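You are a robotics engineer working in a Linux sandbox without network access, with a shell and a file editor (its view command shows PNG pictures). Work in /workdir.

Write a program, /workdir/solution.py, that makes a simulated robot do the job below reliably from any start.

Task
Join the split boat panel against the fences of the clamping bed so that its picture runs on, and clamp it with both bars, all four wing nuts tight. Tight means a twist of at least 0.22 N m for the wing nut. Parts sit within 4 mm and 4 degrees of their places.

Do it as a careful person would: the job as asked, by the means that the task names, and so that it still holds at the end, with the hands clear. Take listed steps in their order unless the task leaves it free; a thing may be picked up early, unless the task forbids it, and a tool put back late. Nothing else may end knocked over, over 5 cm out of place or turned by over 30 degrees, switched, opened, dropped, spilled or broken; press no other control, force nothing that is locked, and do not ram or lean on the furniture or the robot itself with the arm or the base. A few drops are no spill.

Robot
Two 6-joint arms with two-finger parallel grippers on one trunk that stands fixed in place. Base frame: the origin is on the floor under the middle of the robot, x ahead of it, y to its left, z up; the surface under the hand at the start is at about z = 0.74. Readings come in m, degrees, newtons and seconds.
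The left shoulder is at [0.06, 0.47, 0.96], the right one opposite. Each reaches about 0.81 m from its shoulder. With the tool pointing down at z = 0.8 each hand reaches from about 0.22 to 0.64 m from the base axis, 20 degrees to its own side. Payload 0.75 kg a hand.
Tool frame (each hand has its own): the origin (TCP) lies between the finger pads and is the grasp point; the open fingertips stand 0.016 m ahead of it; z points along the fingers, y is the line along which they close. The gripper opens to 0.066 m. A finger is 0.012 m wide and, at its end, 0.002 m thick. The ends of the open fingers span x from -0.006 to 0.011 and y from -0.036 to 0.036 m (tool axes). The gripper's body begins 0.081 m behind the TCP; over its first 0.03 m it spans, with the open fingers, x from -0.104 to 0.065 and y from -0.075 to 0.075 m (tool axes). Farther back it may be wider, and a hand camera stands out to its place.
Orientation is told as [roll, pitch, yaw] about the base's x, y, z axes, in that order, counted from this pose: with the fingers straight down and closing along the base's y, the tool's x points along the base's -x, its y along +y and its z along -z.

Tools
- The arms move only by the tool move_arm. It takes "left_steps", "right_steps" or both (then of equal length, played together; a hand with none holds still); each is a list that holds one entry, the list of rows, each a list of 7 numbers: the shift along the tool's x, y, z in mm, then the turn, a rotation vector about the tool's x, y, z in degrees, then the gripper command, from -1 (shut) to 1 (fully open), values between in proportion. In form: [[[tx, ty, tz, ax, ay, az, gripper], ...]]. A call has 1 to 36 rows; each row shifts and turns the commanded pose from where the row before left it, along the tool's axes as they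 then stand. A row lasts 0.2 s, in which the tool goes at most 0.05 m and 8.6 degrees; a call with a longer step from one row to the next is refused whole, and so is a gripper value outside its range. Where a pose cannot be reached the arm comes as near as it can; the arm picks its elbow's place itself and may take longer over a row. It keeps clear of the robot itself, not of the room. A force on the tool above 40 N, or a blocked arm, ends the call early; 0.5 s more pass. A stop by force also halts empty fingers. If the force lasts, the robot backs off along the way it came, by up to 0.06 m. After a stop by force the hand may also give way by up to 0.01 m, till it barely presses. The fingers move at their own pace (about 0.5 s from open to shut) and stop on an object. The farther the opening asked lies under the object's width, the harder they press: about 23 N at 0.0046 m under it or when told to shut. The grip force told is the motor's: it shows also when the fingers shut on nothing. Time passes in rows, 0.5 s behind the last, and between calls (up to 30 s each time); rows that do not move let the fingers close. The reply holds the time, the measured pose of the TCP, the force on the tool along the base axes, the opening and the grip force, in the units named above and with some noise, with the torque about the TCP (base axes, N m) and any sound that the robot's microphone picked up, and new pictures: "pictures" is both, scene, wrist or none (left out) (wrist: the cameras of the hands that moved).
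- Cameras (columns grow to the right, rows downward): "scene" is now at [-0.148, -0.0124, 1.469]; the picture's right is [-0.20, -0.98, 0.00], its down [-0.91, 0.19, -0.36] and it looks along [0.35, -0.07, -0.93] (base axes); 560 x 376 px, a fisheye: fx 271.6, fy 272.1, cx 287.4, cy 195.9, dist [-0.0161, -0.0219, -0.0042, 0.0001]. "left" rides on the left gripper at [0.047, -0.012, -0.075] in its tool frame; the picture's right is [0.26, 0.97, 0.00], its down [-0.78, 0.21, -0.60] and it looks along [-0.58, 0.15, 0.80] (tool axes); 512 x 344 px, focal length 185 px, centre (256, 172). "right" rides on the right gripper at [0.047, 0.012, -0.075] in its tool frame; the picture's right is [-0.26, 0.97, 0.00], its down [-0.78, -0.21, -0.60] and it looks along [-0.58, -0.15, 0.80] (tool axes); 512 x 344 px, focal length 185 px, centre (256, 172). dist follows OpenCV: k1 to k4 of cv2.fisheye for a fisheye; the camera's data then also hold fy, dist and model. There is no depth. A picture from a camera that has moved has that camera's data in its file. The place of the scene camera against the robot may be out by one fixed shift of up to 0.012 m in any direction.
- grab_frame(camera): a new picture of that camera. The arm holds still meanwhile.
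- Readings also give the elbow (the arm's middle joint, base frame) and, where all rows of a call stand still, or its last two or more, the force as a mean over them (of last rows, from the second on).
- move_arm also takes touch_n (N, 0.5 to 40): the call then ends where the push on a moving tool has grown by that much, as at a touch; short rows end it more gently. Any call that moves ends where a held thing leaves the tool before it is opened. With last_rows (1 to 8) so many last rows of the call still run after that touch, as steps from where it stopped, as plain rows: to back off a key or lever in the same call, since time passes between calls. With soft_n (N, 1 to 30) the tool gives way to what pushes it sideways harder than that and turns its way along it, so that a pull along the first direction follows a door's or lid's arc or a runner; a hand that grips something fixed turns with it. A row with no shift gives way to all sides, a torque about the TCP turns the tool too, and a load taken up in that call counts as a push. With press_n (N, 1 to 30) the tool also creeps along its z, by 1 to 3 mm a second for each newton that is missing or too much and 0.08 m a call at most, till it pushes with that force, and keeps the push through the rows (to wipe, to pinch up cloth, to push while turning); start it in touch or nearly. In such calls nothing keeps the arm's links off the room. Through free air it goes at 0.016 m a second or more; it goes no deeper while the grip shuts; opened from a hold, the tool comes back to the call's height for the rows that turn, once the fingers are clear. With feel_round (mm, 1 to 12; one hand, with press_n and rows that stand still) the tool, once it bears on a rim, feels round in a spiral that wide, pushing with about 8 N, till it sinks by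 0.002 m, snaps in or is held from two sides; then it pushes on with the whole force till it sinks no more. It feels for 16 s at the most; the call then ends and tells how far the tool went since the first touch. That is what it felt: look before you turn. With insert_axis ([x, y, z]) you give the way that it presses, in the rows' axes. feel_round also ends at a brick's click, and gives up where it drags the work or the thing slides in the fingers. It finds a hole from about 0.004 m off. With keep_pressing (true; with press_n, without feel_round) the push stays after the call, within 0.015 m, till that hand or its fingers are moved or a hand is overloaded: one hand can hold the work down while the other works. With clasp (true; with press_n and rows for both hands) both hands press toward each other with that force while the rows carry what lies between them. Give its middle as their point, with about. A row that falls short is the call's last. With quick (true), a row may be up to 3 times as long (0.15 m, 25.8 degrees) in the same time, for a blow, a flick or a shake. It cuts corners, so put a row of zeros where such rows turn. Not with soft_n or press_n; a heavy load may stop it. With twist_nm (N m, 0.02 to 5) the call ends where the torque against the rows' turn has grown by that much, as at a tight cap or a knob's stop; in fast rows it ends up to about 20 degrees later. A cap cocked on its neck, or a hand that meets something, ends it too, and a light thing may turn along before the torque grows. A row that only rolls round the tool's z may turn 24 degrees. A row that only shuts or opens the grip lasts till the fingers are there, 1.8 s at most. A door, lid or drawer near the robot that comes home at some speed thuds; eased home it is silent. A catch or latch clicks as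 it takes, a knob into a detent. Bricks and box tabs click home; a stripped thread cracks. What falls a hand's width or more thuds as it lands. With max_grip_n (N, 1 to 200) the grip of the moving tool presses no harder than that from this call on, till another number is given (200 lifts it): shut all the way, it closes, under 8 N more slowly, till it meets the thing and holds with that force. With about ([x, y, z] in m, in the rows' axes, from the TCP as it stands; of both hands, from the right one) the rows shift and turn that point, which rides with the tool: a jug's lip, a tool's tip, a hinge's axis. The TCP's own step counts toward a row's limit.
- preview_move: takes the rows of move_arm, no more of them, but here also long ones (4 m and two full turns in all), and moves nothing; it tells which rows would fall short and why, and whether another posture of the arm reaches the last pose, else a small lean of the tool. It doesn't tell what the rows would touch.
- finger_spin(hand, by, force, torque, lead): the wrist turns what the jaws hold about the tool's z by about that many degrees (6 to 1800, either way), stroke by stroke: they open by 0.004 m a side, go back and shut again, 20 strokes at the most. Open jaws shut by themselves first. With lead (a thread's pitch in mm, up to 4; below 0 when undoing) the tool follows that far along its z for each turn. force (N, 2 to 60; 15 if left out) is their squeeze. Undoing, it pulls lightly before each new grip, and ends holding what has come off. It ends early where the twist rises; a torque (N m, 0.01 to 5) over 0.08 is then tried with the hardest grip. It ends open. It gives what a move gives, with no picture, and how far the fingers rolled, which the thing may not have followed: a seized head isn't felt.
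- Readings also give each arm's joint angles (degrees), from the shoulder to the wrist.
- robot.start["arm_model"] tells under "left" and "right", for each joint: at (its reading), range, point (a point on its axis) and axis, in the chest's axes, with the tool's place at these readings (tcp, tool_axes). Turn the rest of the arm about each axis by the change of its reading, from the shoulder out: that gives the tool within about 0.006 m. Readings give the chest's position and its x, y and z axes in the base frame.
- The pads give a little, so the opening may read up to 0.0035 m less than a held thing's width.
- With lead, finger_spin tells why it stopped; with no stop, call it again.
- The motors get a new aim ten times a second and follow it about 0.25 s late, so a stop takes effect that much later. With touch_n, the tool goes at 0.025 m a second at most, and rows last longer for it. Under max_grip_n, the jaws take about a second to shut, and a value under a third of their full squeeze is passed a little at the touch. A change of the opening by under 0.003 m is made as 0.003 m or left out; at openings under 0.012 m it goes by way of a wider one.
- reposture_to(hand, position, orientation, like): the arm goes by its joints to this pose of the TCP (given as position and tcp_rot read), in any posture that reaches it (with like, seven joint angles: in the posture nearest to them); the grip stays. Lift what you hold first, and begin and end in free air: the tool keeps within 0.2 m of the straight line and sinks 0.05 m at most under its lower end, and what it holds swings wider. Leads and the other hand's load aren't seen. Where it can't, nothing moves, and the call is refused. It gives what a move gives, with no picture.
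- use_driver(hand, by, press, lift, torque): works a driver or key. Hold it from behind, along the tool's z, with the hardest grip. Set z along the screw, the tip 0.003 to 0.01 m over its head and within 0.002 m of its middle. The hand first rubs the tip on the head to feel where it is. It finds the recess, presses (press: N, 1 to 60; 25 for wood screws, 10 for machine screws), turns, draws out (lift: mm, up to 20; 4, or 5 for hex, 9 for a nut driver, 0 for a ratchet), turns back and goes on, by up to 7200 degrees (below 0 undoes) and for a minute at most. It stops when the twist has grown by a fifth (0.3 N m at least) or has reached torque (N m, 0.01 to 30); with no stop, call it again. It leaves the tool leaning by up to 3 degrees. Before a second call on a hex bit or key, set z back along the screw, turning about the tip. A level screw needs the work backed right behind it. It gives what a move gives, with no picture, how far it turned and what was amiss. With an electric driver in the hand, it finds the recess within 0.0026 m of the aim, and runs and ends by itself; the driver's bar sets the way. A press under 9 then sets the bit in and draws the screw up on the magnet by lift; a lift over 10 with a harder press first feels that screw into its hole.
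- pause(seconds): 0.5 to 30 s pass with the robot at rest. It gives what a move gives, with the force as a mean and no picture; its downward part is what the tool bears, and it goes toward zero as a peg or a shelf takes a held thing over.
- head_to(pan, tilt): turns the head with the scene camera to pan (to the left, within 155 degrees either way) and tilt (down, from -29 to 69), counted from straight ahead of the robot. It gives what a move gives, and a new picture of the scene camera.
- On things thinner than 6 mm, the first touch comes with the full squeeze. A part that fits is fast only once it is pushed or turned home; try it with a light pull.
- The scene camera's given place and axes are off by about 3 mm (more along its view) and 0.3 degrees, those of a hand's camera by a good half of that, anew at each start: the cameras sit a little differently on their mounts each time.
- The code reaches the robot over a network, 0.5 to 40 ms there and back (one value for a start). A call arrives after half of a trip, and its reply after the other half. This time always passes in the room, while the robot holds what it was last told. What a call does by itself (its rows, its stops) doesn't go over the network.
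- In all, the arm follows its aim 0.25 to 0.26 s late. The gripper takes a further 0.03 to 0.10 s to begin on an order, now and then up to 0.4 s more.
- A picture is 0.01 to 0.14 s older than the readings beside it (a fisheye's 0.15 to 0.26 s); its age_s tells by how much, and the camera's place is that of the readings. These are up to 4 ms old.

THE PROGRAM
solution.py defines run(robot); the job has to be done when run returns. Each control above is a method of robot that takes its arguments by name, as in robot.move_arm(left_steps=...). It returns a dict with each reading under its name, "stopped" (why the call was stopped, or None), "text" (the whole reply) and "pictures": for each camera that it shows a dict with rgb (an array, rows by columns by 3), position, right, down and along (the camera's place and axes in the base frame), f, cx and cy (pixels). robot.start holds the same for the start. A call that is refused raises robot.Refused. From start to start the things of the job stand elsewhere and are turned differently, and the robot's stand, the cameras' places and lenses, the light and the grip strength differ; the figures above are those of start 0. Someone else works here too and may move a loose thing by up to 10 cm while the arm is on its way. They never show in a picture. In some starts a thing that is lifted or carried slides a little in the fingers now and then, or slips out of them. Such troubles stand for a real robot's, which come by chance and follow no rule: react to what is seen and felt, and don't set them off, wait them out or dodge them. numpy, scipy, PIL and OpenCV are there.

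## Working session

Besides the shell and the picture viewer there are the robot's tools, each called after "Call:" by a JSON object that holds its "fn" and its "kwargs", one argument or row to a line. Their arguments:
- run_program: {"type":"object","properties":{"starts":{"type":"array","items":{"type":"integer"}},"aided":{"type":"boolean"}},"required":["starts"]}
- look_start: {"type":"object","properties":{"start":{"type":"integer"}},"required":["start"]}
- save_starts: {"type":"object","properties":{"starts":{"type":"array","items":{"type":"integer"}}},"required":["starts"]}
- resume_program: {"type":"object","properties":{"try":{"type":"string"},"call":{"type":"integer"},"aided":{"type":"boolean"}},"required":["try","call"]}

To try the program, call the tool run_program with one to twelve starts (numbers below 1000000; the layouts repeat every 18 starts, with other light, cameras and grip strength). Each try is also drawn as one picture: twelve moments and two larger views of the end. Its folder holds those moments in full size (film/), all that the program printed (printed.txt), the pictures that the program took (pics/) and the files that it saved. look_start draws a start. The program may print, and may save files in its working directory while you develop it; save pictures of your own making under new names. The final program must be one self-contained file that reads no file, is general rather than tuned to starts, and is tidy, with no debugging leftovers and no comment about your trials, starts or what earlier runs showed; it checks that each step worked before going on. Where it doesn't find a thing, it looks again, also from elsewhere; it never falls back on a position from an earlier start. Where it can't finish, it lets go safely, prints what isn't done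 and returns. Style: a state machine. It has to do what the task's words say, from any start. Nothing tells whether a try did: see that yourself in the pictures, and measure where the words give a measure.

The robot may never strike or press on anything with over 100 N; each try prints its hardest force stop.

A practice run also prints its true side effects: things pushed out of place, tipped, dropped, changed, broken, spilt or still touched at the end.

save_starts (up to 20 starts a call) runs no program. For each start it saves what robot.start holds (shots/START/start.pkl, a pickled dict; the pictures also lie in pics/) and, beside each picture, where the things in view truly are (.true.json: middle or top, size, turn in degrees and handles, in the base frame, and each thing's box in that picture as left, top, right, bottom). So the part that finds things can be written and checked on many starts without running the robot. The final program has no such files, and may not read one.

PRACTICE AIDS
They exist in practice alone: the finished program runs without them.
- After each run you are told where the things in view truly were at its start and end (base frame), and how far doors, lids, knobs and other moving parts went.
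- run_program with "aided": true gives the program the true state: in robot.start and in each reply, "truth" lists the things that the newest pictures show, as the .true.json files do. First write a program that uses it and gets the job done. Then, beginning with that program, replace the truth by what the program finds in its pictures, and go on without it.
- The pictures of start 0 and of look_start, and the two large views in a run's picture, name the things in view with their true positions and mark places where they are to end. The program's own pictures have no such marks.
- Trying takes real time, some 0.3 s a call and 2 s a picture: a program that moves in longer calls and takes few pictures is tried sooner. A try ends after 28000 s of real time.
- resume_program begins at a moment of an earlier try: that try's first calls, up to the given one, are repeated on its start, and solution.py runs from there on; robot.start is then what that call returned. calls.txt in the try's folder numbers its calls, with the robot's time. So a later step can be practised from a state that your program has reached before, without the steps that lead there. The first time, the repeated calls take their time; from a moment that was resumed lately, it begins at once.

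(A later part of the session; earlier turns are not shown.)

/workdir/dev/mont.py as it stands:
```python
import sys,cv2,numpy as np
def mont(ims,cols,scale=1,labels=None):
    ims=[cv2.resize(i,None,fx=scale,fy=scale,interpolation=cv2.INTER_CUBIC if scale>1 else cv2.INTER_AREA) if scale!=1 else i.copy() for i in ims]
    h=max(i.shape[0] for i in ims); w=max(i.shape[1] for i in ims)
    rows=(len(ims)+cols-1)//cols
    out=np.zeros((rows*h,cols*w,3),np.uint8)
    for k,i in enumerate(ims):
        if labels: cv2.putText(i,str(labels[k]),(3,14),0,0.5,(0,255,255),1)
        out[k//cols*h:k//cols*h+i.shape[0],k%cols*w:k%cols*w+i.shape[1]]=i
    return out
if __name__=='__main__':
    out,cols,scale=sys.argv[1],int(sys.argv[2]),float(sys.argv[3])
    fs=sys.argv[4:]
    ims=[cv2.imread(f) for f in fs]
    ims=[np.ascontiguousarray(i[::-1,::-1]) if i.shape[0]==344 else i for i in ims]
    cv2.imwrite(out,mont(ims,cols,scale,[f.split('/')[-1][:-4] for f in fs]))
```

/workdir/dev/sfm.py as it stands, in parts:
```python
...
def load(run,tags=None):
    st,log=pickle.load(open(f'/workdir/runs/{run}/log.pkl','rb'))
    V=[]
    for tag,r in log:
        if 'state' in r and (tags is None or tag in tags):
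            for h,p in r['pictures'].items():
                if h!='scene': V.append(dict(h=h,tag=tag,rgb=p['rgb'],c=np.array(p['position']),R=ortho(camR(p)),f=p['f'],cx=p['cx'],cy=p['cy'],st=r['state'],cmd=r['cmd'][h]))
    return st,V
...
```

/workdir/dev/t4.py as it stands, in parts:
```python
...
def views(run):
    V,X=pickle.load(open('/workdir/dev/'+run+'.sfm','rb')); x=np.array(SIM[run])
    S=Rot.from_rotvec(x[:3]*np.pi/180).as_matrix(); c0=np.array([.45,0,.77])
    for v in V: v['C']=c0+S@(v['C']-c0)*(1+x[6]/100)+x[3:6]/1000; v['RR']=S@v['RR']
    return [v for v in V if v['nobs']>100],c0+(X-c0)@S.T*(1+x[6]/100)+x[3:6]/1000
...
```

```bash
mkdir -p /workdir/src; cd /workdir/src; cat > 00_head.py <<'EOF'
"""Join the split boat panel on the clamping bed and clamp it with two bars and four wing nuts.

The program is a state machine (class Job).  Beneath it lie models of the things, a fit of those
models to camera pictures, and a layer that plans and plays moves of the two soft arms.
Poses are 4 x 4 matrices in the base frame, in metres; the drawings of the things are in mm.
"""
import itertools
from dataclasses import dataclass, field

import cv2
import numpy as np
from scipy.optimize import least_squares
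from scipy.spatial.transform import Rotation

MM = 0.001
DEG = np.pi / 180
X, Y, Z = np.eye(3)


# ------------------------------------------------------------------------------------ geometry

def shift(x=0.0, y=0.0, z=0.0):
    pose = np.eye(4)
    pose[:3, 3] = x, y, z
    return pose


def turn(axis, angle):
    """The pose that turns about the x, y or z axis (0, 1, 2)."""
    i, j = (axis + 1) % 3, (axis + 2) % 3
    pose = np.eye(4)
    pose[i, i] = pose[j, j] = np.cos(angle)
    pose[j, i] = np.sin(angle)
    pose[i, j] = -pose[j, i]
    return pose


def level(x, y, z, yaw):
    return shift(x, y, z) @ turn(2, yaw)


def to_pose(six):
    """The pose of a shift and a rotation vector."""
    pose = shift(*six[:3])
    pose[:3, :3] = cv2.Rodrigues(np.array(six[3:], float))[0]
    return pose


def to_six(pose):
    return np.r_[pose[:3, 3], Rotation.from_matrix(pose[:3, :3]).as_rotvec()]


def inverse(pose):
    back = np.eye(4)
    back[:3, :3] = pose[:3, :3].T
    back[:3, 3] = -pose[:3, :3].T @ pose[:3, 3]
    return back


def carry(pose, points):
    return np.asarray(points) @ pose[:3, :3].T + pose[:3, 3]


def frame(axes, origin):
    """The pose with the given (nearly orthogonal) axes and origin."""
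    u, _, v = np.linalg.svd(np.array(axes, float).T)
    pose = shift(*origin)
    pose[:3, :3] = u @ v
    return pose


def apart(a, b):
    """Distance and angle between two poses."""
    cosine = (np.sum(a[:3, :3] * b[:3, :3]) - 1) / 2
    return np.linalg.norm(a[:3, 3] - b[:3, 3]), np.arccos(np.clip(cosine, -1, 1))


def blend(a, b, part):
    return a @ to_pose(to_six(inverse(a) @ b) * part)


def unit(vectors):
    return vectors / (np.linalg.norm(vectors, axis=-1, keepdims=True) + 1e-12)


def wrap(angle, period=2 * np.pi):
    return (angle + period / 2) % period - period / 2


def heading(vector):
    return np.arctan2(vector[1], vector[0])


def box(x0, x1, y0, y1):
    return [(x0, y0), (x1, y0), (x1, y1), (x0, y1)]


def ring(x, y, radius, corners=16):
    angles = np.arange(corners) * 2 * np.pi / corners
    return np.c_[x + radius * np.cos(angles), y + radius * np.sin(angles)]


EOF
cat > 10_solids.py <<'EOF'
# -------------------------------------------------------------------------------------- solids

class Solid:
    """A convex prism.  `paint` may give the colours of points on its two end faces."""

    def __init__(self, outline, low, high, top, side, pose=np.eye(4), smooth=False, paint=None):
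        outline = np.array(outline, float) * MM
        along = np.roll(outline, -1, 0) - outline
        sense = np.sign(np.sum(outline[:, 0] * along[:, 1] - outline[:, 1] * along[:, 0]))
        count = len(outline)
        lower, upper = (carry(pose, np.c_[outline, np.full(count, z * MM)]) for z in (low, high))
        walls = unit(np.c_[along[:, 1], -along[:, 0], np.zeros(count)] * sense)
        self.normals = np.r_[walls, [Z, -Z]] @ pose[:3, :3].T
        self.offsets = np.sum(self.normals * np.r_[lower, upper[:1], lower[:1]], 1)
        self.corners = np.r_[lower, upper]
        self.middle = self.corners.mean(0)
        self.radius = np.linalg.norm(self.corners - self.middle, axis=1).max()
        self.top, self.side, self.paint = np.array(top, float), np.array(side, float), paint
        self.edges = []
        for i in range(count):
            j = (i + 1) % count
            self.edges += [(upper[i], upper[j], self.normals[[i, count]], False),
                           (lower[i], lower[j], self.normals[[i, count + 1]], False),
                           (lower[j], upper[j], self.normals[[i, j]], smooth)]

    def hit(self, origin, rays):
        """Distance along each ray (inf where it misses) and the face that it enters by."""
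        slope = rays @ self.normals.T
        reach = (self.offsets - self.normals @ origin) / np.where(slope == 0, 1e-12, slope)
        entry = np.where(slope < 0, reach, 0)
        near = entry.max(1)
        met = (near > 0) & (near < np.where(slope < 0, np.inf, reach).min(1))
        return np.where(met, near, np.inf), entry.argmax(1)

    def gap(self, points):
        """A lower bound of each point's distance from the solid; negative inside."""
        return (points @ self.normals.T - self.offsets).max(-1)


class Model:
    """A rigid thing: convex solids, and points along its edges and its painted lines."""

    def __init__(self, solids, lines=(), spacing=1.0):
        self.solids = solids
        edges = [edge for solid in solids for edge in solid.edges]
        for line, z, normal in lines:
            corners = np.c_[line, np.full(len(line), z)] * MM
            edges += [(a, b, np.array([normal, normal]), False) for a, b in zip(corners, corners[1:])]
        counts = [max(1, round(np.linalg.norm(b - a) / (spacing * MM))) for a, b, _, _ in edges]
        parts = np.concatenate([(np.arange(n) + 0.5) / n for n in counts])[:, None]
        start, end, self.faces, self.smooth = (np.repeat(np.array(c), counts, 0) for c in zip(*edges))
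        self.points = start + (end - start) * parts
        self.tangents = unit(end - start)
        self.steps = np.linalg.norm(end - start, axis=1) / np.repeat(counts, counts)
        self.ranks = np.arange(len(parts)) * 0.618034 % 1
        self.corners = np.concatenate([solid.corners for solid in solids])

    def gap(self, points):
        return np.min([solid.gap(points) for solid in self.solids], 0)


def cast(placed, origin, rays):
    """Follow unit rays into a list of (model, pose): distance, colour and which one each meets."""
    depth = np.full(len(rays), np.inf)
    colour = np.tile(np.array(TABLE_WOOD, float), (len(rays), 1))
    which = np.full(len(rays), -1)
    for number, (model, pose) in enumerate(placed):
        start, local = carry(inverse(pose), origin), rays @ pose[:3, :3]
        for solid in model.solids:
            toward = solid.middle - start
            least = np.sum(toward ** 2) - solid.radius ** 2
            tried = np.flatnonzero(local @ toward > (np.sqrt(least) if least > 0 else -np.inf))
            if not len(tried):
                continue
            reach, face = solid.hit(start, local[tried])
            nearer = reach < depth[tried]
            met, reach, face = tried[nearer], reach[nearer], face[nearer]
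            depth[met], which[met] = reach, number
            light = np.clip(solid.normals @ pose[2, :3], 0, 1)[face, None]
            colour[met] = solid.side + (solid.top - solid.side) * light
            ends = face >= len(solid.normals) - 2
            if solid.paint and ends.any():
                spots = (start + local[met[ends]] * reach[ends, None]) / MM
                colour[met[ends]] = solid.paint(spots, colour[met[ends]])
    return depth, colour, which


EOF
cat > 20_things.py <<'EOF'
# -------------------------------------------------------------------------------------- things
# The bed's frame lies under its middle, on the work board; x points away from the robot.
# Every loose thing has its frame at its middle, a wing nut at the middle of its bearing face.

TABLE_WOOD = (140, 98, 52)
BOARD_GREY = (112, 100, 84)
BED_WOOD, BED_SIDE = (180, 132, 85), (85, 58, 32)
DARK_WOOD, DARK_SIDE = (112, 76, 58), (48, 30, 20)
BAR_WOOD, HOLE_BLACK = (116, 84, 70), (22, 15, 12)
BLOCK_WOOD, BLOCK_SIDE = (185, 155, 105), (90, 72, 45)
STEEL = (105, 88, 72)
BRASS, BRASS_SIDE = (165, 130, 50), (110, 85, 30)
SKY, SEA, HULL = (215, 170, 85), (58, 102, 150), (150, 72, 36)
SAIL_RED, SAIL_WHITE, LEAF = (175, 52, 34), (210, 210, 206), (120, 122, 62)
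BORDER, CUT_FACE = (145, 52, 45), (82, 66, 38)

BOARD_DROP = 12          # the work board's thickness
BED_TOP, FENCE_TOP, STUD_TOP = 20, 27, 69
STUDS = [(55, 115), (55, -115), (-55, 115), (-55, -115)]
THICK = 20               # pieces and bars
BAR_WIDTH, BAR_LENGTH, HOLE_RADIUS = 26, 266, 5

# The panel as it lies against the fences: the cuts' y at its near and far ends, and its picture.
PIECE_NAMES = ('sun piece', 'red sail piece', 'white sail piece', 'sprig piece')
CUTS = [(85, 85), (37.3, 51), (5.5, -3.5), (-44, -35.5), (-83, -83)]
PANEL_X = 1
PICTURE = [
    (SEA, [(-26, 86), (-21, 45), (-18.5, 35), (-26, 4), (-28, -3), (-33, -52), (-29, -86), (-96, -86), (-96, 86)]),
    (HULL, [(-25, 63), (-25, 43), (-30, 2), (-20, -41), (-15.5, -63), (-50, -38), (-50, 41)]),
    (SAIL_RED, [(-12, 59), (-14.5, 6.5), (59, 6)]),
    (SAIL_WHITE, [(-14.5, -3.5), (71, -3.5), (-5, -55.5)]),
    (SAIL_RED, ring(68, 63, 12.5)),
    (LEAF, [(86, -40), (86, -52), (44, -77), (36, -70), (38, -62), (68, -43)]),
    (BORDER, box(89.5, 93.5, -81, 83)), (BORDER, box(-93.5, -89.5, -81, 83)),
    (BORDER, box(-93, 93, 79, 83)), (BORDER, box(-93, 93, -81, -77)),
]


def paint_panel(grain=4):
    """A function that gives the picture's colour at points of the panel."""
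    canvas = np.full((200 * grain, 200 * grain, 3), SKY, np.uint8)
    for colour, outline in PICTURE:
        corners = (np.array(outline, float)[:, ::-1] + 100) * grain - 0.5
        cv2.fillPoly(canvas, [np.round(corners * 16).astype(np.int32)], colour, shift=4)
    return lambda x, y: canvas[((x + 100) * grain).astype(int), ((y + 100) * grain).astype(int)]


def make_piece(left, right, picture=paint_panel()):
    """The model of the strip between two cuts, and its place on the bed."""
    middle = (sum(left) + sum(right)) / 4
    outline = np.array([(-95, left[0]), (-95, right[0]), (95, right[1]), (95, left[1])]) - (0, middle)

    def paint(spots, colour):
        return np.where(spots[:, 2:] > 0, picture(spots[:, 0], spots[:, 1] + middle), colour)

    solid = Solid(outline, -THICK / 2, THICK / 2, (165, 135, 80), CUT_FACE, paint=paint)
    lines = []
    for _, shape in PICTURE[:5]:
        for a, b in zip(shape, np.roll(shape, -1, 0)):
            line = np.linspace(a, b, 2 + int(np.linalg.norm(b - a))) - (0, middle)
            line = line[solid.gap(np.c_[line, np.zeros(len(line))] * MM) < -2 * MM]
            if len(line) > 1:
                lines.append((line[[0, -1]], THICK / 2, Z))
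    return Model([solid], lines), shift(PANEL_X * MM, middle * MM, (BED_TOP + THICK / 2) * MM)


def make_bar():
    def paint(spots, colour):
        return np.where(np.hypot(np.abs(spots[:, :1]) - 115, spots[:, 1:2]) < HOLE_RADIUS, HOLE_BLACK, colour)

    outline = box(-BAR_LENGTH / 2, BAR_LENGTH / 2, -BAR_WIDTH / 2, BAR_WIDTH / 2)
    rims = [(ring(x, 0, HOLE_RADIUS, 24)[np.arange(25) % 24], side * THICK / 2, side * Z)
            for x in (-115, 115) for side in (-1, 1)]
    return Model([Solid(outline, -THICK / 2, THICK / 2, BAR_WOOD, DARK_SIDE, paint=paint)], rims)


def make_bed():
    solids = [Solid(box(-110, 110, -135, 135), 0, BED_TOP, BED_WOOD, BED_SIDE),
              Solid(box(-100, 96.5, 85.5, 97.5), BED_TOP, FENCE_TOP, DARK_WOOD, DARK_SIDE),
              Solid(box(96.5, 108.5, -104, 97.5), BED_TOP, FENCE_TOP, DARK_WOOD, DARK_SIDE)]
    solids += [Solid(ring(x, y, 4, 12), BED_TOP, STUD_TOP, STEEL, STEEL, smooth=True) for x, y in STUDS]
    return Model(solids, spacing=2)


def make_board():
    solids = [Solid(box(-180, 120, -400, 400), -BOARD_DROP, 0, BOARD_GREY, (55, 48, 40))]
    for x, y in itertools.product((-1, 1), repeat=2):
        solids += [Solid(box(110.5 * x, 120.5 * x, 110 * y, 145.5 * y), 0, 7, BLOCK_WOOD, BLOCK_SIDE),
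                   Solid(box(85 * x, 110.5 * x, 135.5 * y, 145.5 * y), 0, 7, BLOCK_WOOD, BLOCK_SIDE)]
    return Model(solids, spacing=2)


PIECES = {name: make_piece(*cuts) for name, cuts in zip(PIECE_NAMES, zip(CUTS, CUTS[1:]))}
BAR, BED, BOARD = make_bar(), make_bed(), make_board()
BENCH = Model(BED.solids + BOARD.solids, spacing=2)


EOF
cat > 30_vision.py <<'EOF'
# -------------------------------------------------------------------------------------- vision

class View:
    """A picture with its camera's pose.  `free` marks the pixels that the fingers leave free."""

    def __init__(self, picture):
        self.rgb = np.asarray(picture['rgb'])
        self.pose = frame([picture['right'], picture['down'], picture['along']], picture['position'])
        self.focal = np.array([picture['f'], picture.get('fy', picture['f'])])
        self.centre = np.array([picture['cx'], picture['cy']])
        self.fisheye = picture.get('dist')
        self.free = np.ones(self.rgb.shape[:2], bool)
        self.blurred = {}

    def pixels(self, local):
        """Where points given in the camera's frame show."""
        flat = local[..., :2] / np.maximum(local[..., 2:], 1e-3)
        if self.fisheye is not None:
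            radius = np.linalg.norm(flat, axis=-1, keepdims=True) + 1e-9
            angle = np.arctan(radius)
            flat = flat / radius * angle * np.polyval(np.r_[np.flip(self.fisheye), 1], angle ** 2)
        return flat * self.focal + self.centre

    def project(self, points):
        return self.pixels(carry(inverse(self.pose), points))

    def rays(self, pixels):
        flat = (pixels.reshape(-1, 2) - self.centre) / self.focal
        return unit(np.c_[flat, np.ones(len(flat))]) @ self.pose[:3, :3].T

    def shows(self, pixels):
        height, width = self.free.shape
        column, row = np.moveaxis(np.clip(pixels, -1, width).astype(int), -1, 0)
        inside = (column > 0) & (column < width - 1) & (row > 0) & (row < height - 1)
        return inside & self.free[row * inside, column * inside]

    def sample(self, pixels, blur=0.0):
        """The colours at a table of pixels."""
        if blur not in self.blurred:
            image = self.rgb.astype(np.float32)
            self.blurred[blur] = cv2.GaussianBlur(image, (0, 0), blur) if blur else image
        where = np.clip(pixels - 0.5, -9, 999).astype(np.float32)
        return cv2.remap(self.blurred[blur], where[..., 0], where[..., 1], cv2.INTER_LINEAR)


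def tone(colours):
    """Brightness and two hues of colours, on a scale on which light and colour cast only add."""
    logs = np.log(colours + 14.0)
    return logs @ np.array([[1 / 3, 1.2, 0.5], [1 / 3, -1.2, 0.5], [1 / 3, 0, -1]], logs.dtype)


@dataclass
class Edges:
    """Points on a model's edges, and the lines in one picture on which they were seen."""
    points: np.ndarray
    pixels: np.ndarray
    normals: np.ndarray
    quality: np.ndarray

    def misfit(self, view, relative):
        """Each point's distance in pixels from its line, and how that changes with the model's pose."""
        local = carry(relative, self.points)
        error = np.sum((view.pixels(local) - self.pixels) * self.normals, 1)
        pull = np.c_[self.normals, -np.sum(self.normals * local[:, :2], 1) / local[:, 2]]
        pull = pull * (view.focal[0] / local[:, 2:]) @ relative[:3, :3]
        return error, np.c_[pull, np.cross(self.points, pull)]


def find_edges(view, model, pose, others, scale, reach=6):
    """Look for a model's edges within reach * scale pixels of where they should show.

    The colours across each edge are worked out from the models and slid along the picture's.
    """
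    origin = view.pose[:3, 3]
    points = carry(pose, model.points)
    sight = points - origin
    facing = np.einsum('nkj,nj->nk', model.faces, unit(sight) @ pose[:3, :3]) < 0
    pixels = view.project(points)
    along = view.project(points + model.tangents @ pose[:3, :3].T * model.steps[:, None]) - pixels
    wanted = facing.any(1) & ~(model.smooth & facing.all(1)) & (sight @ view.pose[:3, 2] > 0.02)
    wanted &= view.shows(pixels) & (model.ranks < np.linalg.norm(along, axis=1) / (2.5 * scale))
    placed = [(model, pose), *others]
    kept = np.flatnonzero(wanted)
    kept = kept[cast(placed, origin, unit(sight[kept]))[0] > np.linalg.norm(sight[kept], axis=1) - 1.5 * MM]
    along = unit(along[kept])
    normals = along[:, ::-1] * (-1, 1)

    def across(count):
        steps = (np.arange(count) - (count - 1) / 2) * 0.5 * scale
        return pixels[kept, None] + steps[:, None] * normals[:, None]

    clear = view.shows(across(14)[:, [0, -1]]).all(1)
    kept, along, normals = kept[clear], along[clear], normals[clear]
    if not len(kept):
        return Edges(np.zeros((0, 3)), np.zeros((0, 2)), np.zeros((0, 2)), np.zeros(0))
    drawn = cast(placed, origin, view.rays(across(20)))[1].reshape(len(kept), 20, 3)
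    drawn = np.diff(tone(cv2.GaussianBlur(drawn, (7, 1), 1.5)), axis=1)[:, 2:-2]
    line = across(16 + 4 * reach)
    blur = 0.5 * scale if scale > 1 else 0.0
    seen = sum(view.sample(line + k * scale * along[:, None], blur) for k in (-1, 0, 1)) / 3
    seen = np.lib.stride_tricks.sliding_window_view(np.diff(tone(seen), axis=1), 15, axis=1)
    window = np.hanning(19)[2:-2]
    strength = np.einsum('nkc,nkc,k->n', drawn, drawn, window)
    match = np.einsum('nkc,nsck,k->ns', drawn, seen, window)
    match /= np.sqrt((strength[:, None] + 1e-3) * (np.einsum('nsck,nsck,k->ns', seen, seen, window) + 1e-3))
    slides = np.arange(-2 * reach, 2 * reach + 1)
    best = np.clip((match - 0.15 * (slides / (2 * reach)) ** 2).argmax(1), 1, 4 * reach - 1)
    before, peak, after = (match[np.arange(len(kept)), best + k] for k in (-1, 0, 1))
    slide = slides[best] + np.clip(0.5 * (before - after) / np.minimum(before - 2 * peak + after, -1e-6), -1, 1)
    plain = strength > 2e-3
    return Edges(model.points[kept][plain], (pixels[kept] + normals * (0.5 * scale * slide)[:, None])[plain],
                 normals[plain], np.clip((peak[plain] - 0.45) / 0.35, 0, 1))


@dataclass
class Fit:
    """A fitted pose, the share and number of edge points that bear it out, and its information."""
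    pose: np.ndarray
    share: float
    count: float
    information: np.ndarray


def fit_pose(views, model, guess, spread, others=(), scales=(2, 1, 1)):
    """Fit a model's pose to pictures.  `spread` is the guess's doubt along the model's six axes."""
    pose, prior = guess, np.diag(1 / np.square(spread))
    for number, scale in enumerate(scales):
        reach = 6 if number < len(scales) - 1 else 3
        found = [(view, find_edges(view, model, pose, others, scale, reach)) for view in views]
        quality = np.concatenate([edges.quality for _, edges in found])
        for tolerance in np.array([4, 3, 2, 1.5, 1, 0.7, 0.7]) * scale:
            parts = [edges.misfit(view, inverse(view.pose) @ pose) for view, edges in found]
            error, slope = (np.concatenate(part) for part in zip(*parts))
            weight = quality / (1 + (error / tolerance) ** 2) ** 2
            information = slope.T @ (slope * weight[:, None]) / (1.5 * scale) ** 2
            pull = slope.T @ (error * weight) / (1.5 * scale) ** 2 + prior @ to_six(inverse(guess) @ pose)
            pose = pose @ to_pose(-np.linalg.solve(information + prior, pull))
    count = np.sum(quality * (np.abs(error) < 1.2 * scales[-1]))
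    return Fit(pose, count / max(len(error), 1), count, information)


EOF
cd ../dev; cat > build.sh <<'EOF'
#!/bin/sh
cat /workdir/src/*.py > /workdir/dev/sol.py
EOF
chmod +x build.sh; ./build.sh
cat > dbg.py <<'EOF'
from sol import *
import sol, pickle, sys, glob, time
from mont import mont
np.set_printoptions(suppress=True,linewidth=200,precision=2)
def draw(view,placed,s=2,others=(),scale=1,box=None):
    im=cv2.resize(view.rgb[...,::-1],None,fx=s,fy=s,interpolation=cv2.INTER_CUBIC)
    for k,(m,p) in enumerate(placed):
        e=find_edges(view,m,p,[*placed[:k],*placed[k+1:],*others],scale,3); uv=view.project(carry(p,e.points))
        good=(e.quality>0.3)&(np.linalg.norm(uv-e.pixels,axis=1)<1.2*scale)
        for a,g in zip(uv,good): cv2.circle(im,tuple((a*s*8-4).astype(int)),7,(0,255,0) if g else (255,0,255),-1,cv2.LINE_AA,3)
    if box is not None:
        c,r=box; x0=int(max(0,c[0]-r)*s); y0=int(max(0,c[1]-r)*s); im=im[y0:y0+int(2*r*s),x0:x0+int(2*r*s)]
    return im
def render(view,placed):
    h,w=view.free.shape; px=np.stack(np.meshgrid(np.arange(w)+.5,np.arange(h)+.5),-1)
    d,c,k=cast(placed,view.pose[:3,3],view.rays(px)); return d.reshape(h,w),c.reshape(h,w,3),k.reshape(h,w)
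def sfm_views(run):
    import t4
    V,_=t4.views(run); out=[]
    for v in V:
        w=View(dict(rgb=v['rgb'],right=v['R'][:,0],down=v['R'][:,1],along=v['R'][:,2],position=v['c'],f=v['f'],cx=v['cx'],cy=v['cy']))
        w.free=~v['mask']; w.read=w.pose.copy(); w.true=frame(v['RR'].T,v['C']); w.side=v['h']; w.st=v['st']; out.append(w)
    return out
EOF
cat > t9.py <<'EOF'
from dbg import *
for run,bed,true in (('004_start0',level(.473,.055,.752,0),level(.4737,.0616,.7513,DEG)),('004_start4',level(.423,-.045,.752,0),level(.425,-.0457,.7535,0.08*DEG))):
    V=sfm_views(run); out=[]; t=time.time()
    for v in V[::3]:
        guess=bed@shift(0.008,-0.01)
        f=fit_pose([v],BENCH,guess,[.03,.03,.03,.08,.08,.08],scales=(7,5,3,2,1,1))
        e=to_six(inverse(true)@v.true@inverse(v.pose)@f.pose); out.append(np.r_[e[:3]/MM,e[3:]/DEG,f.share,f.count]); v.fit=f
    print(np.array(out),(time.time()-t)/len(out))
cv2.imwrite('../v/a.png',mont([draw(v,[(BENCH,v.fit.pose)],1.6) for v in V[::3][::6]],2))
EOF
python3 t9.py
```

```text
[[ -0.17  -0.22   0.     0.13  -0.15  -0.     0.79 662.19]
 [ -0.37  -0.03  -0.06  -0.01  -0.09  -0.14   0.67 442.08]
 [  0.01   0.43  -0.48   0.01  -0.1   -0.04   0.69 386.94]
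 [  0.07   0.25  -0.66   0.01  -0.11  -0.06   0.68 392.37]
 [ -0.14  -0.12  -0.05  -0.02  -0.13  -0.12   0.71 532.2 ]
 [  0.33  -0.06  -0.09   0.01  -0.03   0.07   0.73 560.74]
 [  0.32  -0.02  -0.27   0.08  -0.16   0.03   0.67 458.26]
 [  0.26  -0.09   0.17  -0.04   0.42   0.02   0.72 438.13]
 [ -0.03  -0.14  -0.06  -0.1   -0.04  -0.08   0.74 504.02]
 [  0.09  -0.35  -0.42  -0.04  -0.27   0.01   0.7  484.36]
 [  0.01  -0.01  -0.19  -0.03   0.     0.09   0.69 553.84]
 [  0.15  -0.01  -0.61  -0.21  -0.32  -0.08   0.65 431.4 ]
 [ -0.34   0.1   -0.47   0.02   0.1    0.08   0.62 465.46]
 [ -0.49  -0.45   0.27   0.3   -0.03   0.11   0.52 342.98]
 [  0.16   0.66  -0.36  -0.2   -0.1   -0.02   0.52 237.38]
 [ -0.08   0.11   0.07   0.09   0.33  -0.12   0.43 214.99]
 [  0.16  -0.06  -0.45   0.11   0.04  -0.03   0.69 442.75]
 [  0.12   0.07  -0.45   0.07   0.12   0.01   0.66 444.79]
 [  0.2   -0.07  -0.3    0.02   0.04  -0.03   0.67 516.2 ]
 [  0.18   0.12  -0.62   0.03  -0.14  -0.03   0.67 506.3 ]
 [  0.43  -0.92   0.88   0.08   0.76   0.4    0.71 518.09]
 [ -0.34  -0.13  -0.59   0.17  -0.12  -0.04   0.62 407.74]
 [ -0.39  -0.14  -0.47   0.08   0.1   -0.03   0.57 452.04]
 [ -0.18   0.16  -0.61   0.06   0.28   0.11   0.58 478.86]] 0.0978965957959493
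[[  2.13  -0.24   0.07   0.17  -0.31  -0.04   0.46 246.87]
 [  1.97  -0.05   0.12   0.11  -0.15   0.07   0.51 351.74]
 [  1.71   0.39  -0.2    0.2   -0.49  -0.03   0.5  305.86]
 [  1.75   0.6   -0.     0.21  -0.14   0.08   0.49 289.49]
 [  2.47   0.16  -0.08   0.12  -0.23   0.09   0.5  284.14]
 [  2.3   -0.1    0.01   0.12  -0.43   0.04   0.56 337.97]
 [  2.48  -0.01  -0.03   0.12  -0.23   0.01   0.48 346.05]
 [  2.85   0.16   0.35   0.03  -0.28   0.01   0.55 365.35]
 [  1.97  -0.64   0.15   0.29  -0.37   0.07   0.47 310.61]
 [  2.33  -4.69  -1.27   0.71  -0.22   0.28   0.34 257.08]
 [  1.53  -1.08  -0.07   0.51  -0.95   0.12   0.42 379.94]
 [  1.76  -1.31  -0.03   0.32  -0.43   0.05   0.49 360.51]
 [  2.01  -1.67  -0.06   0.28  -0.3    0.06   0.5  290.98]
 [  2.08  -0.61  -0.29   0.01  -0.73  -0.04   0.57 312.1 ]
 [  2.49  -1.65   0.09   0.18  -0.55   0.08   0.52 416.  ]
 [  2.34  -0.55   0.53   0.13  -0.29   0.01   0.61 384.18]
 [  2.39  -0.64  -0.27   0.28  -0.36   0.06   0.5  313.34]
 [  2.69  -0.24   0.08   0.12  -0.08   0.02   0.6  445.33]
 [  2.87  -0.45   0.85   0.27   0.16   0.26   0.63 493.4 ]
 [  1.24  -1.     0.83   0.37  -0.9    0.03   0.23 157.2 ]
 [  1.29  -0.72   0.32   0.21  -0.5   -0.03   0.56 443.3 ]] 0.08380770683288574
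```

View /workdir/v/a.png

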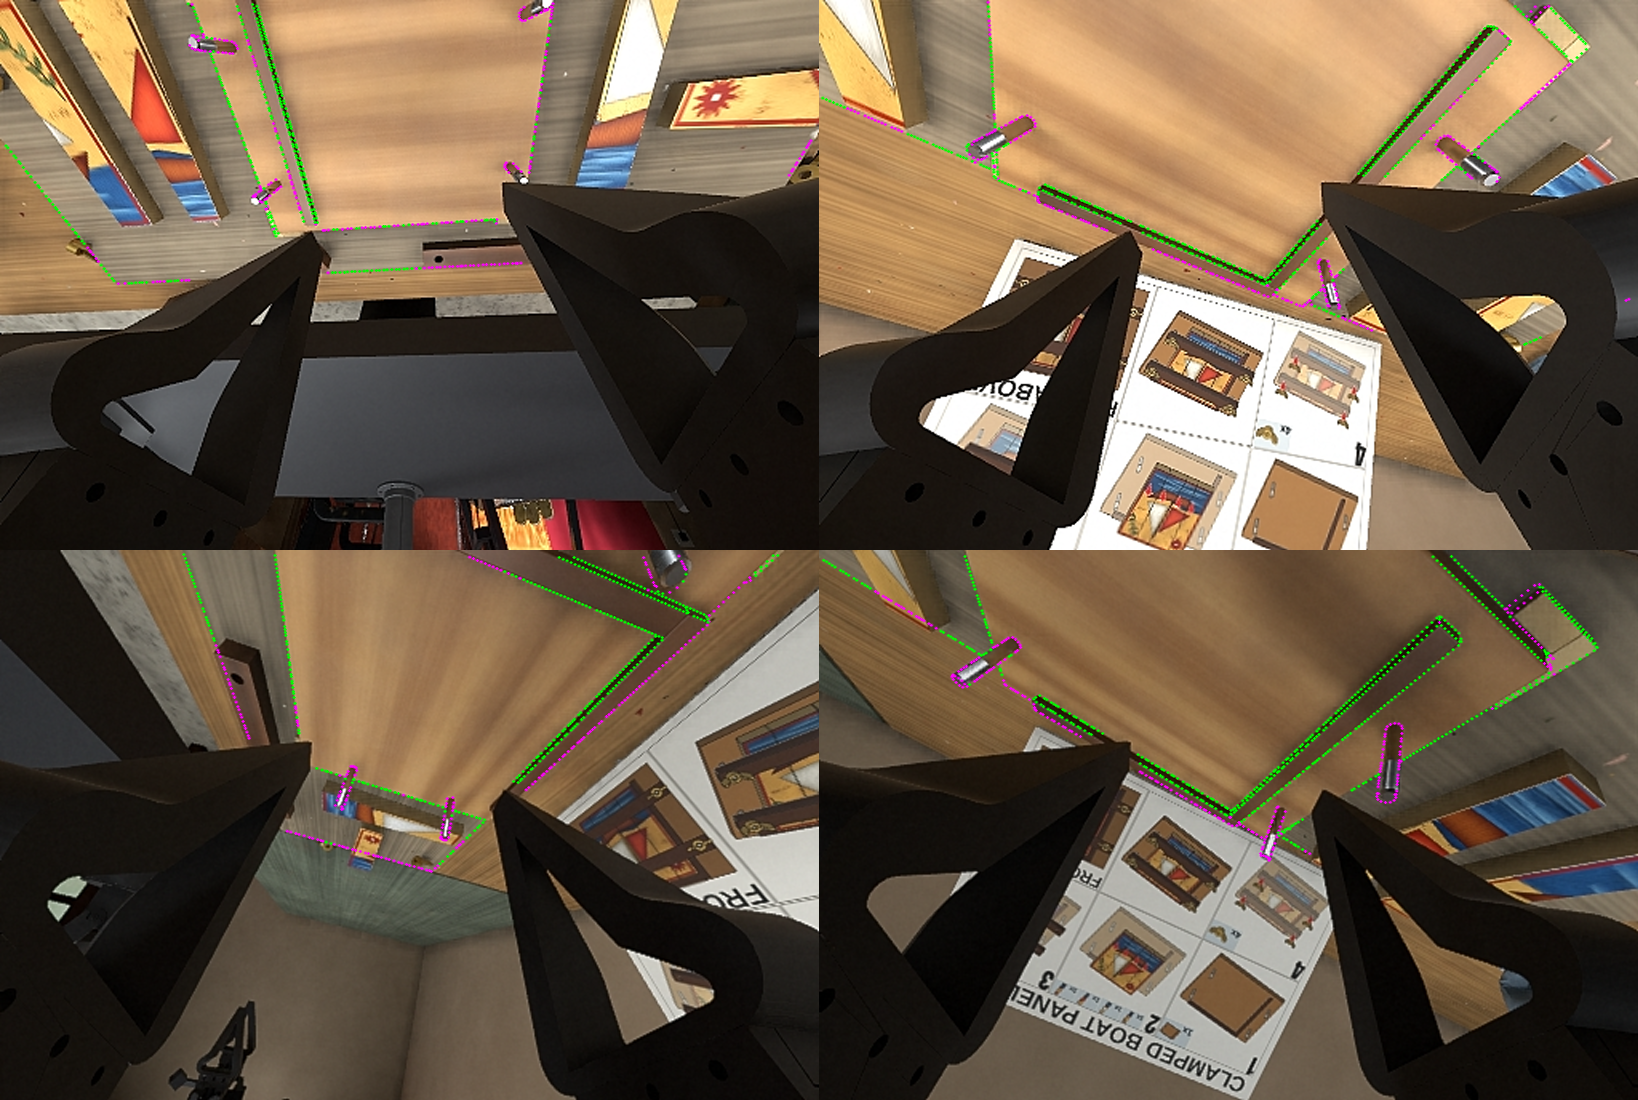

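```bash
cd /workdir/dev; cat > geo2.py <<'EOF'
from dbg import *
from scipy.spatial import cKDTree
def refine(V,build,x0,freecam=False,others=(),scales=(2,1,1,1,1),prior=1.0):
    "build(dict)->(model,pose)"
    names=list(x0); x=np.array([x0[k] for k in names],float); mk=lambda x:build(dict(zip(names,x)))
    for sc in scales:
        m,p=mk(x); tree=cKDTree(m.points); P=carry(p,m.points); D=[]
        for d in np.eye(len(x)):
            for h in (1e-3,-1e-3,1e-5):
                m2,p2=mk(x+d*h)
                if len(m2.points)==len(P): break
            D.append((carry(p2,m2.points)-P)/h if len(m2.points)==len(P) else P*0)
        D=np.array(D); Hs=np.eye(len(x))*prior; g=np.zeros(len(x)); back=[]; n=0;tot=0
        for v in V:
            e=find_edges(v,m,p,others,sc,3)
            if len(e.points)<8: continue
            i=tree.query(e.points)[1]; err,J=e.misfit(v,inverse(v.pose)@p)
            Jx=np.einsum('nj,knj->nk',J[:,:3]@p[:3,:3].T,D[:,i]); w=e.quality/(1+(err/sc)**2)**2; n+=w.sum(); tot+=len(w)
            A=Jx.T@(Jx*w[:,None]); b=Jx.T@(w*err)
            if freecam:
                C=np.linalg.inv(J.T@(J*w[:,None])+np.eye(6)*1e3); B=Jx.T@(J*w[:,None]); c=J.T@(w*err); A=A-B@C@B.T; b=b-B@C@c; back.append((v,C,B,c))
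            Hs+=A; g+=b
        dx=-np.linalg.solve(Hs,g); x+=dx
        for v,C,B,c in back: v.pose=p@inverse(to_pose(-C@(c+B.T@dx)))@inverse(p)@v.pose
    print('share %.2f n %d'%(n/tot,tot),{k:round(float(a),2) for k,a in zip(names,x)})
    return dict(zip(names,x))
def bench(a):
    t=a['t']
    s=[Solid(box(-110,110,-135,135),0,t,BED_WOOD,BED_SIDE),Solid(box(a['l0'],a['f0'],a['li'],a['lo']),t,a['fh'],DARK_WOOD,DARK_SIDE),Solid(box(a['f0'],a['f1'],a['fr'],a['lo']),t,a['fh'],DARK_WOOD,DARK_SIDE)]
    s+=[Solid(ring(x*a['sx']+a['ox'],y*a['sy']+a['oy'],a['sr'],12),t,a['st'],STEEL,STEEL,smooth=True) for x in(-1,1) for y in(-1,1)]
    s+=[Solid(box(a['b0'],a['b1'],a['b2'],a['b3']),-12,a['bz'],BOARD_GREY,(55,48,40))]
    for x,y in itertools.product((-1,1),repeat=2):
        s+=[Solid(box(110.5*x,a['kx']*x,a['ly']*y,a['ky']*y),0,a['kz'],BLOCK_WOOD,BLOCK_SIDE),Solid(box(a['lx']*x,110.5*x,135.5*y,a['ky']*y),0,a['kz'],BLOCK_WOOD,BLOCK_SIDE)]
    return Model(s,spacing=2),np.eye(4)
if __name__=='__main__':
  for run,bed in (('004_start0',level(.4737,.0616,.7513,DEG)),('004_start4',level(.4272,-.046,.7535,0.08*DEG))):
    V=sfm_views(run)
    for v in V: v.pose=inverse(bed)@v.true; v.pose=inverse(fit_pose([v],BENCH,np.eye(4),[.002]*3+[.01]*3,scales=(2,1)).pose)@v.pose
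    a=refine(V,bench,dict(t=20,l0=-100,f0=96.5,f1=108.5,li=85.5,lo=97.5,fh=27,fr=-104,sx=55,sy=115,ox=0,oy=0,sr=3.6,st=69,b0=-180,b1=120,b2=-400,b3=400,bz=0,kx=120.5,ky=145.5,lx=85,ly=110,kz=7),True,scales=(2,2,1,1,1,1,1))
    pickle.dump(V,open(run+'.bedviews','wb'))
EOF
time python3 geo2.py
cat > t10.py <<'EOF'
from geo2 import *
V=pickle.load(open('004_start0.bedviews','rb'))
for n,(x,y,yaw) in zip(PIECE_NAMES,[(1,-300,182),(5,211,0),(5,-205,0),(5,297,0)]):
    m,home=PIECES[n]; f=fit_pose([v for v in V if np.linalg.norm(v.pose[:2,3]-[x*MM,y*MM])<0.3],m,level(x*MM,y*MM,.01,yaw*DEG),[.01,.01,.003,.02,.02,.1],[(BENCH,np.eye(4))],(3,2,1,1))
    print(n,to_six(f.pose)/[MM,MM,MM,DEG,DEG,DEG],f.share,home[:3,3]/MM)
for y in (160,-160):
    f=fit_pose(V,BAR,level(-.155,y*MM,.01,np.pi/2),[.01,.01,.003,.02,.02,.1],[(BENCH,np.eye(4))],(3,2,1,1)); print(to_six(f.pose@turn(2,-np.pi/2))/[MM,MM,MM,DEG,DEG,DEG],f.share)
    def bar(a):
        r=a['r']
        def paint(spots, colour): return np.where(np.hypot(np.abs(spots[:, :1]) - a['d'], spots[:, 1:2]) < r, HOLE_BLACK, colour)
        rims=[(ring(x,0,r,24)[np.arange(25)%24],10,Z) for x in(-a['d'],a['d'])]
        return Model([Solid(box(-a['L']/2,a['L']/2,-a['w']/2,a['w']/2),a['lo'],10,BAR_WOOD,DARK_SIDE,paint=paint)],rims),f.pose@shift(a['x']*MM,a['y']*MM,a['z']*MM)
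    refine(V,bar,dict(r=5,d=115,L=266,w=26,lo=-10,x=0,y=0,z=0),others=[(BENCH,np.eye(4))])
EOF
python3 t10.py
```

```text
share 0.61 n 47313 {'t': 18.34, 'l0': -99.99, 'f0': 96.38, 'f1': 108.88, 'li': 85.26, 'lo': 97.3, 'fh': 25.07, 'fr': -104.36, 'sx': 55.16, 'sy': 115.63, 'ox': 0.16, 'oy': 0.2, 'sr': 3.8, 'st': 66.34, 'b0': -179.81, 'b1': 119.83, 'b2': -398.62, 'b3': 401.31, 'bz': -1.82, 'kx': 121.11, 'ky': 146.31, 'lx': 86.1, 'ly': 111.38, 'kz': 5.15}
share 0.49 n 40295 {'t': 19.28, 'l0': -99.95, 'f0': 96.4, 'f1': 108.69, 'li': 85.07, 'lo': 97.04, 'fh': 26.54, 'fr': -104.54, 'sx': 55.35, 'sy': 115.75, 'ox': 0.3, 'oy': -0.06, 'sr': 3.85, 'st': 66.93, 'b0': -179.95, 'b1': 119.99, 'b2': -400.77, 'b3': 402.34, 'bz': -0.84, 'kx': 121.2, 'ky': 146.43, 'lx': 86.51, 'ly': 111.73, 'kz': 5.99}
sun piece [   0.95 -302.7     9.25    0.7    -0.63 -177.57] 0.6901799942958414 [ 1.   64.58 30.  ]
red sail piece [  4.63 210.5    8.31   0.01  -0.54  -0.42] 0.7111346843304385 [ 1.   22.57 30.  ]
white sail piece [   4.93 -205.32    8.34    0.      0.3    -0.17] 0.8099416278901326 [  1.   -19.38  30.  ]
sprig piece [  5.13 296.39   7.68  -0.58   0.08   0.35] 0.7128081880866955 [  1.   -61.38  30.  ]
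[-155.47  160.18    8.29    0.14   -0.54   -0.03] 0.6822514932988611
share 0.59 n 5507 {'r': 4.84, 'd': 114.89, 'L': 265.96, 'w': 25.67, 'lo': -10.7, 'x': -0.07, 'y': -0.19, 'z': 0.15}
[-155.36 -160.55    8.38   -0.15   -0.13    0.09] 0.6419587450389102
share 0.54 n 4800 {'r': 4.81, 'd': 115.1, 'L': 265.96, 'w': 26.0, 'lo': -10.0, 'x': 0.01, 'y': -0.0, 'z': 0.0}
real	0m19.711s
user	0m18.145s
sys	0m1.628s
```

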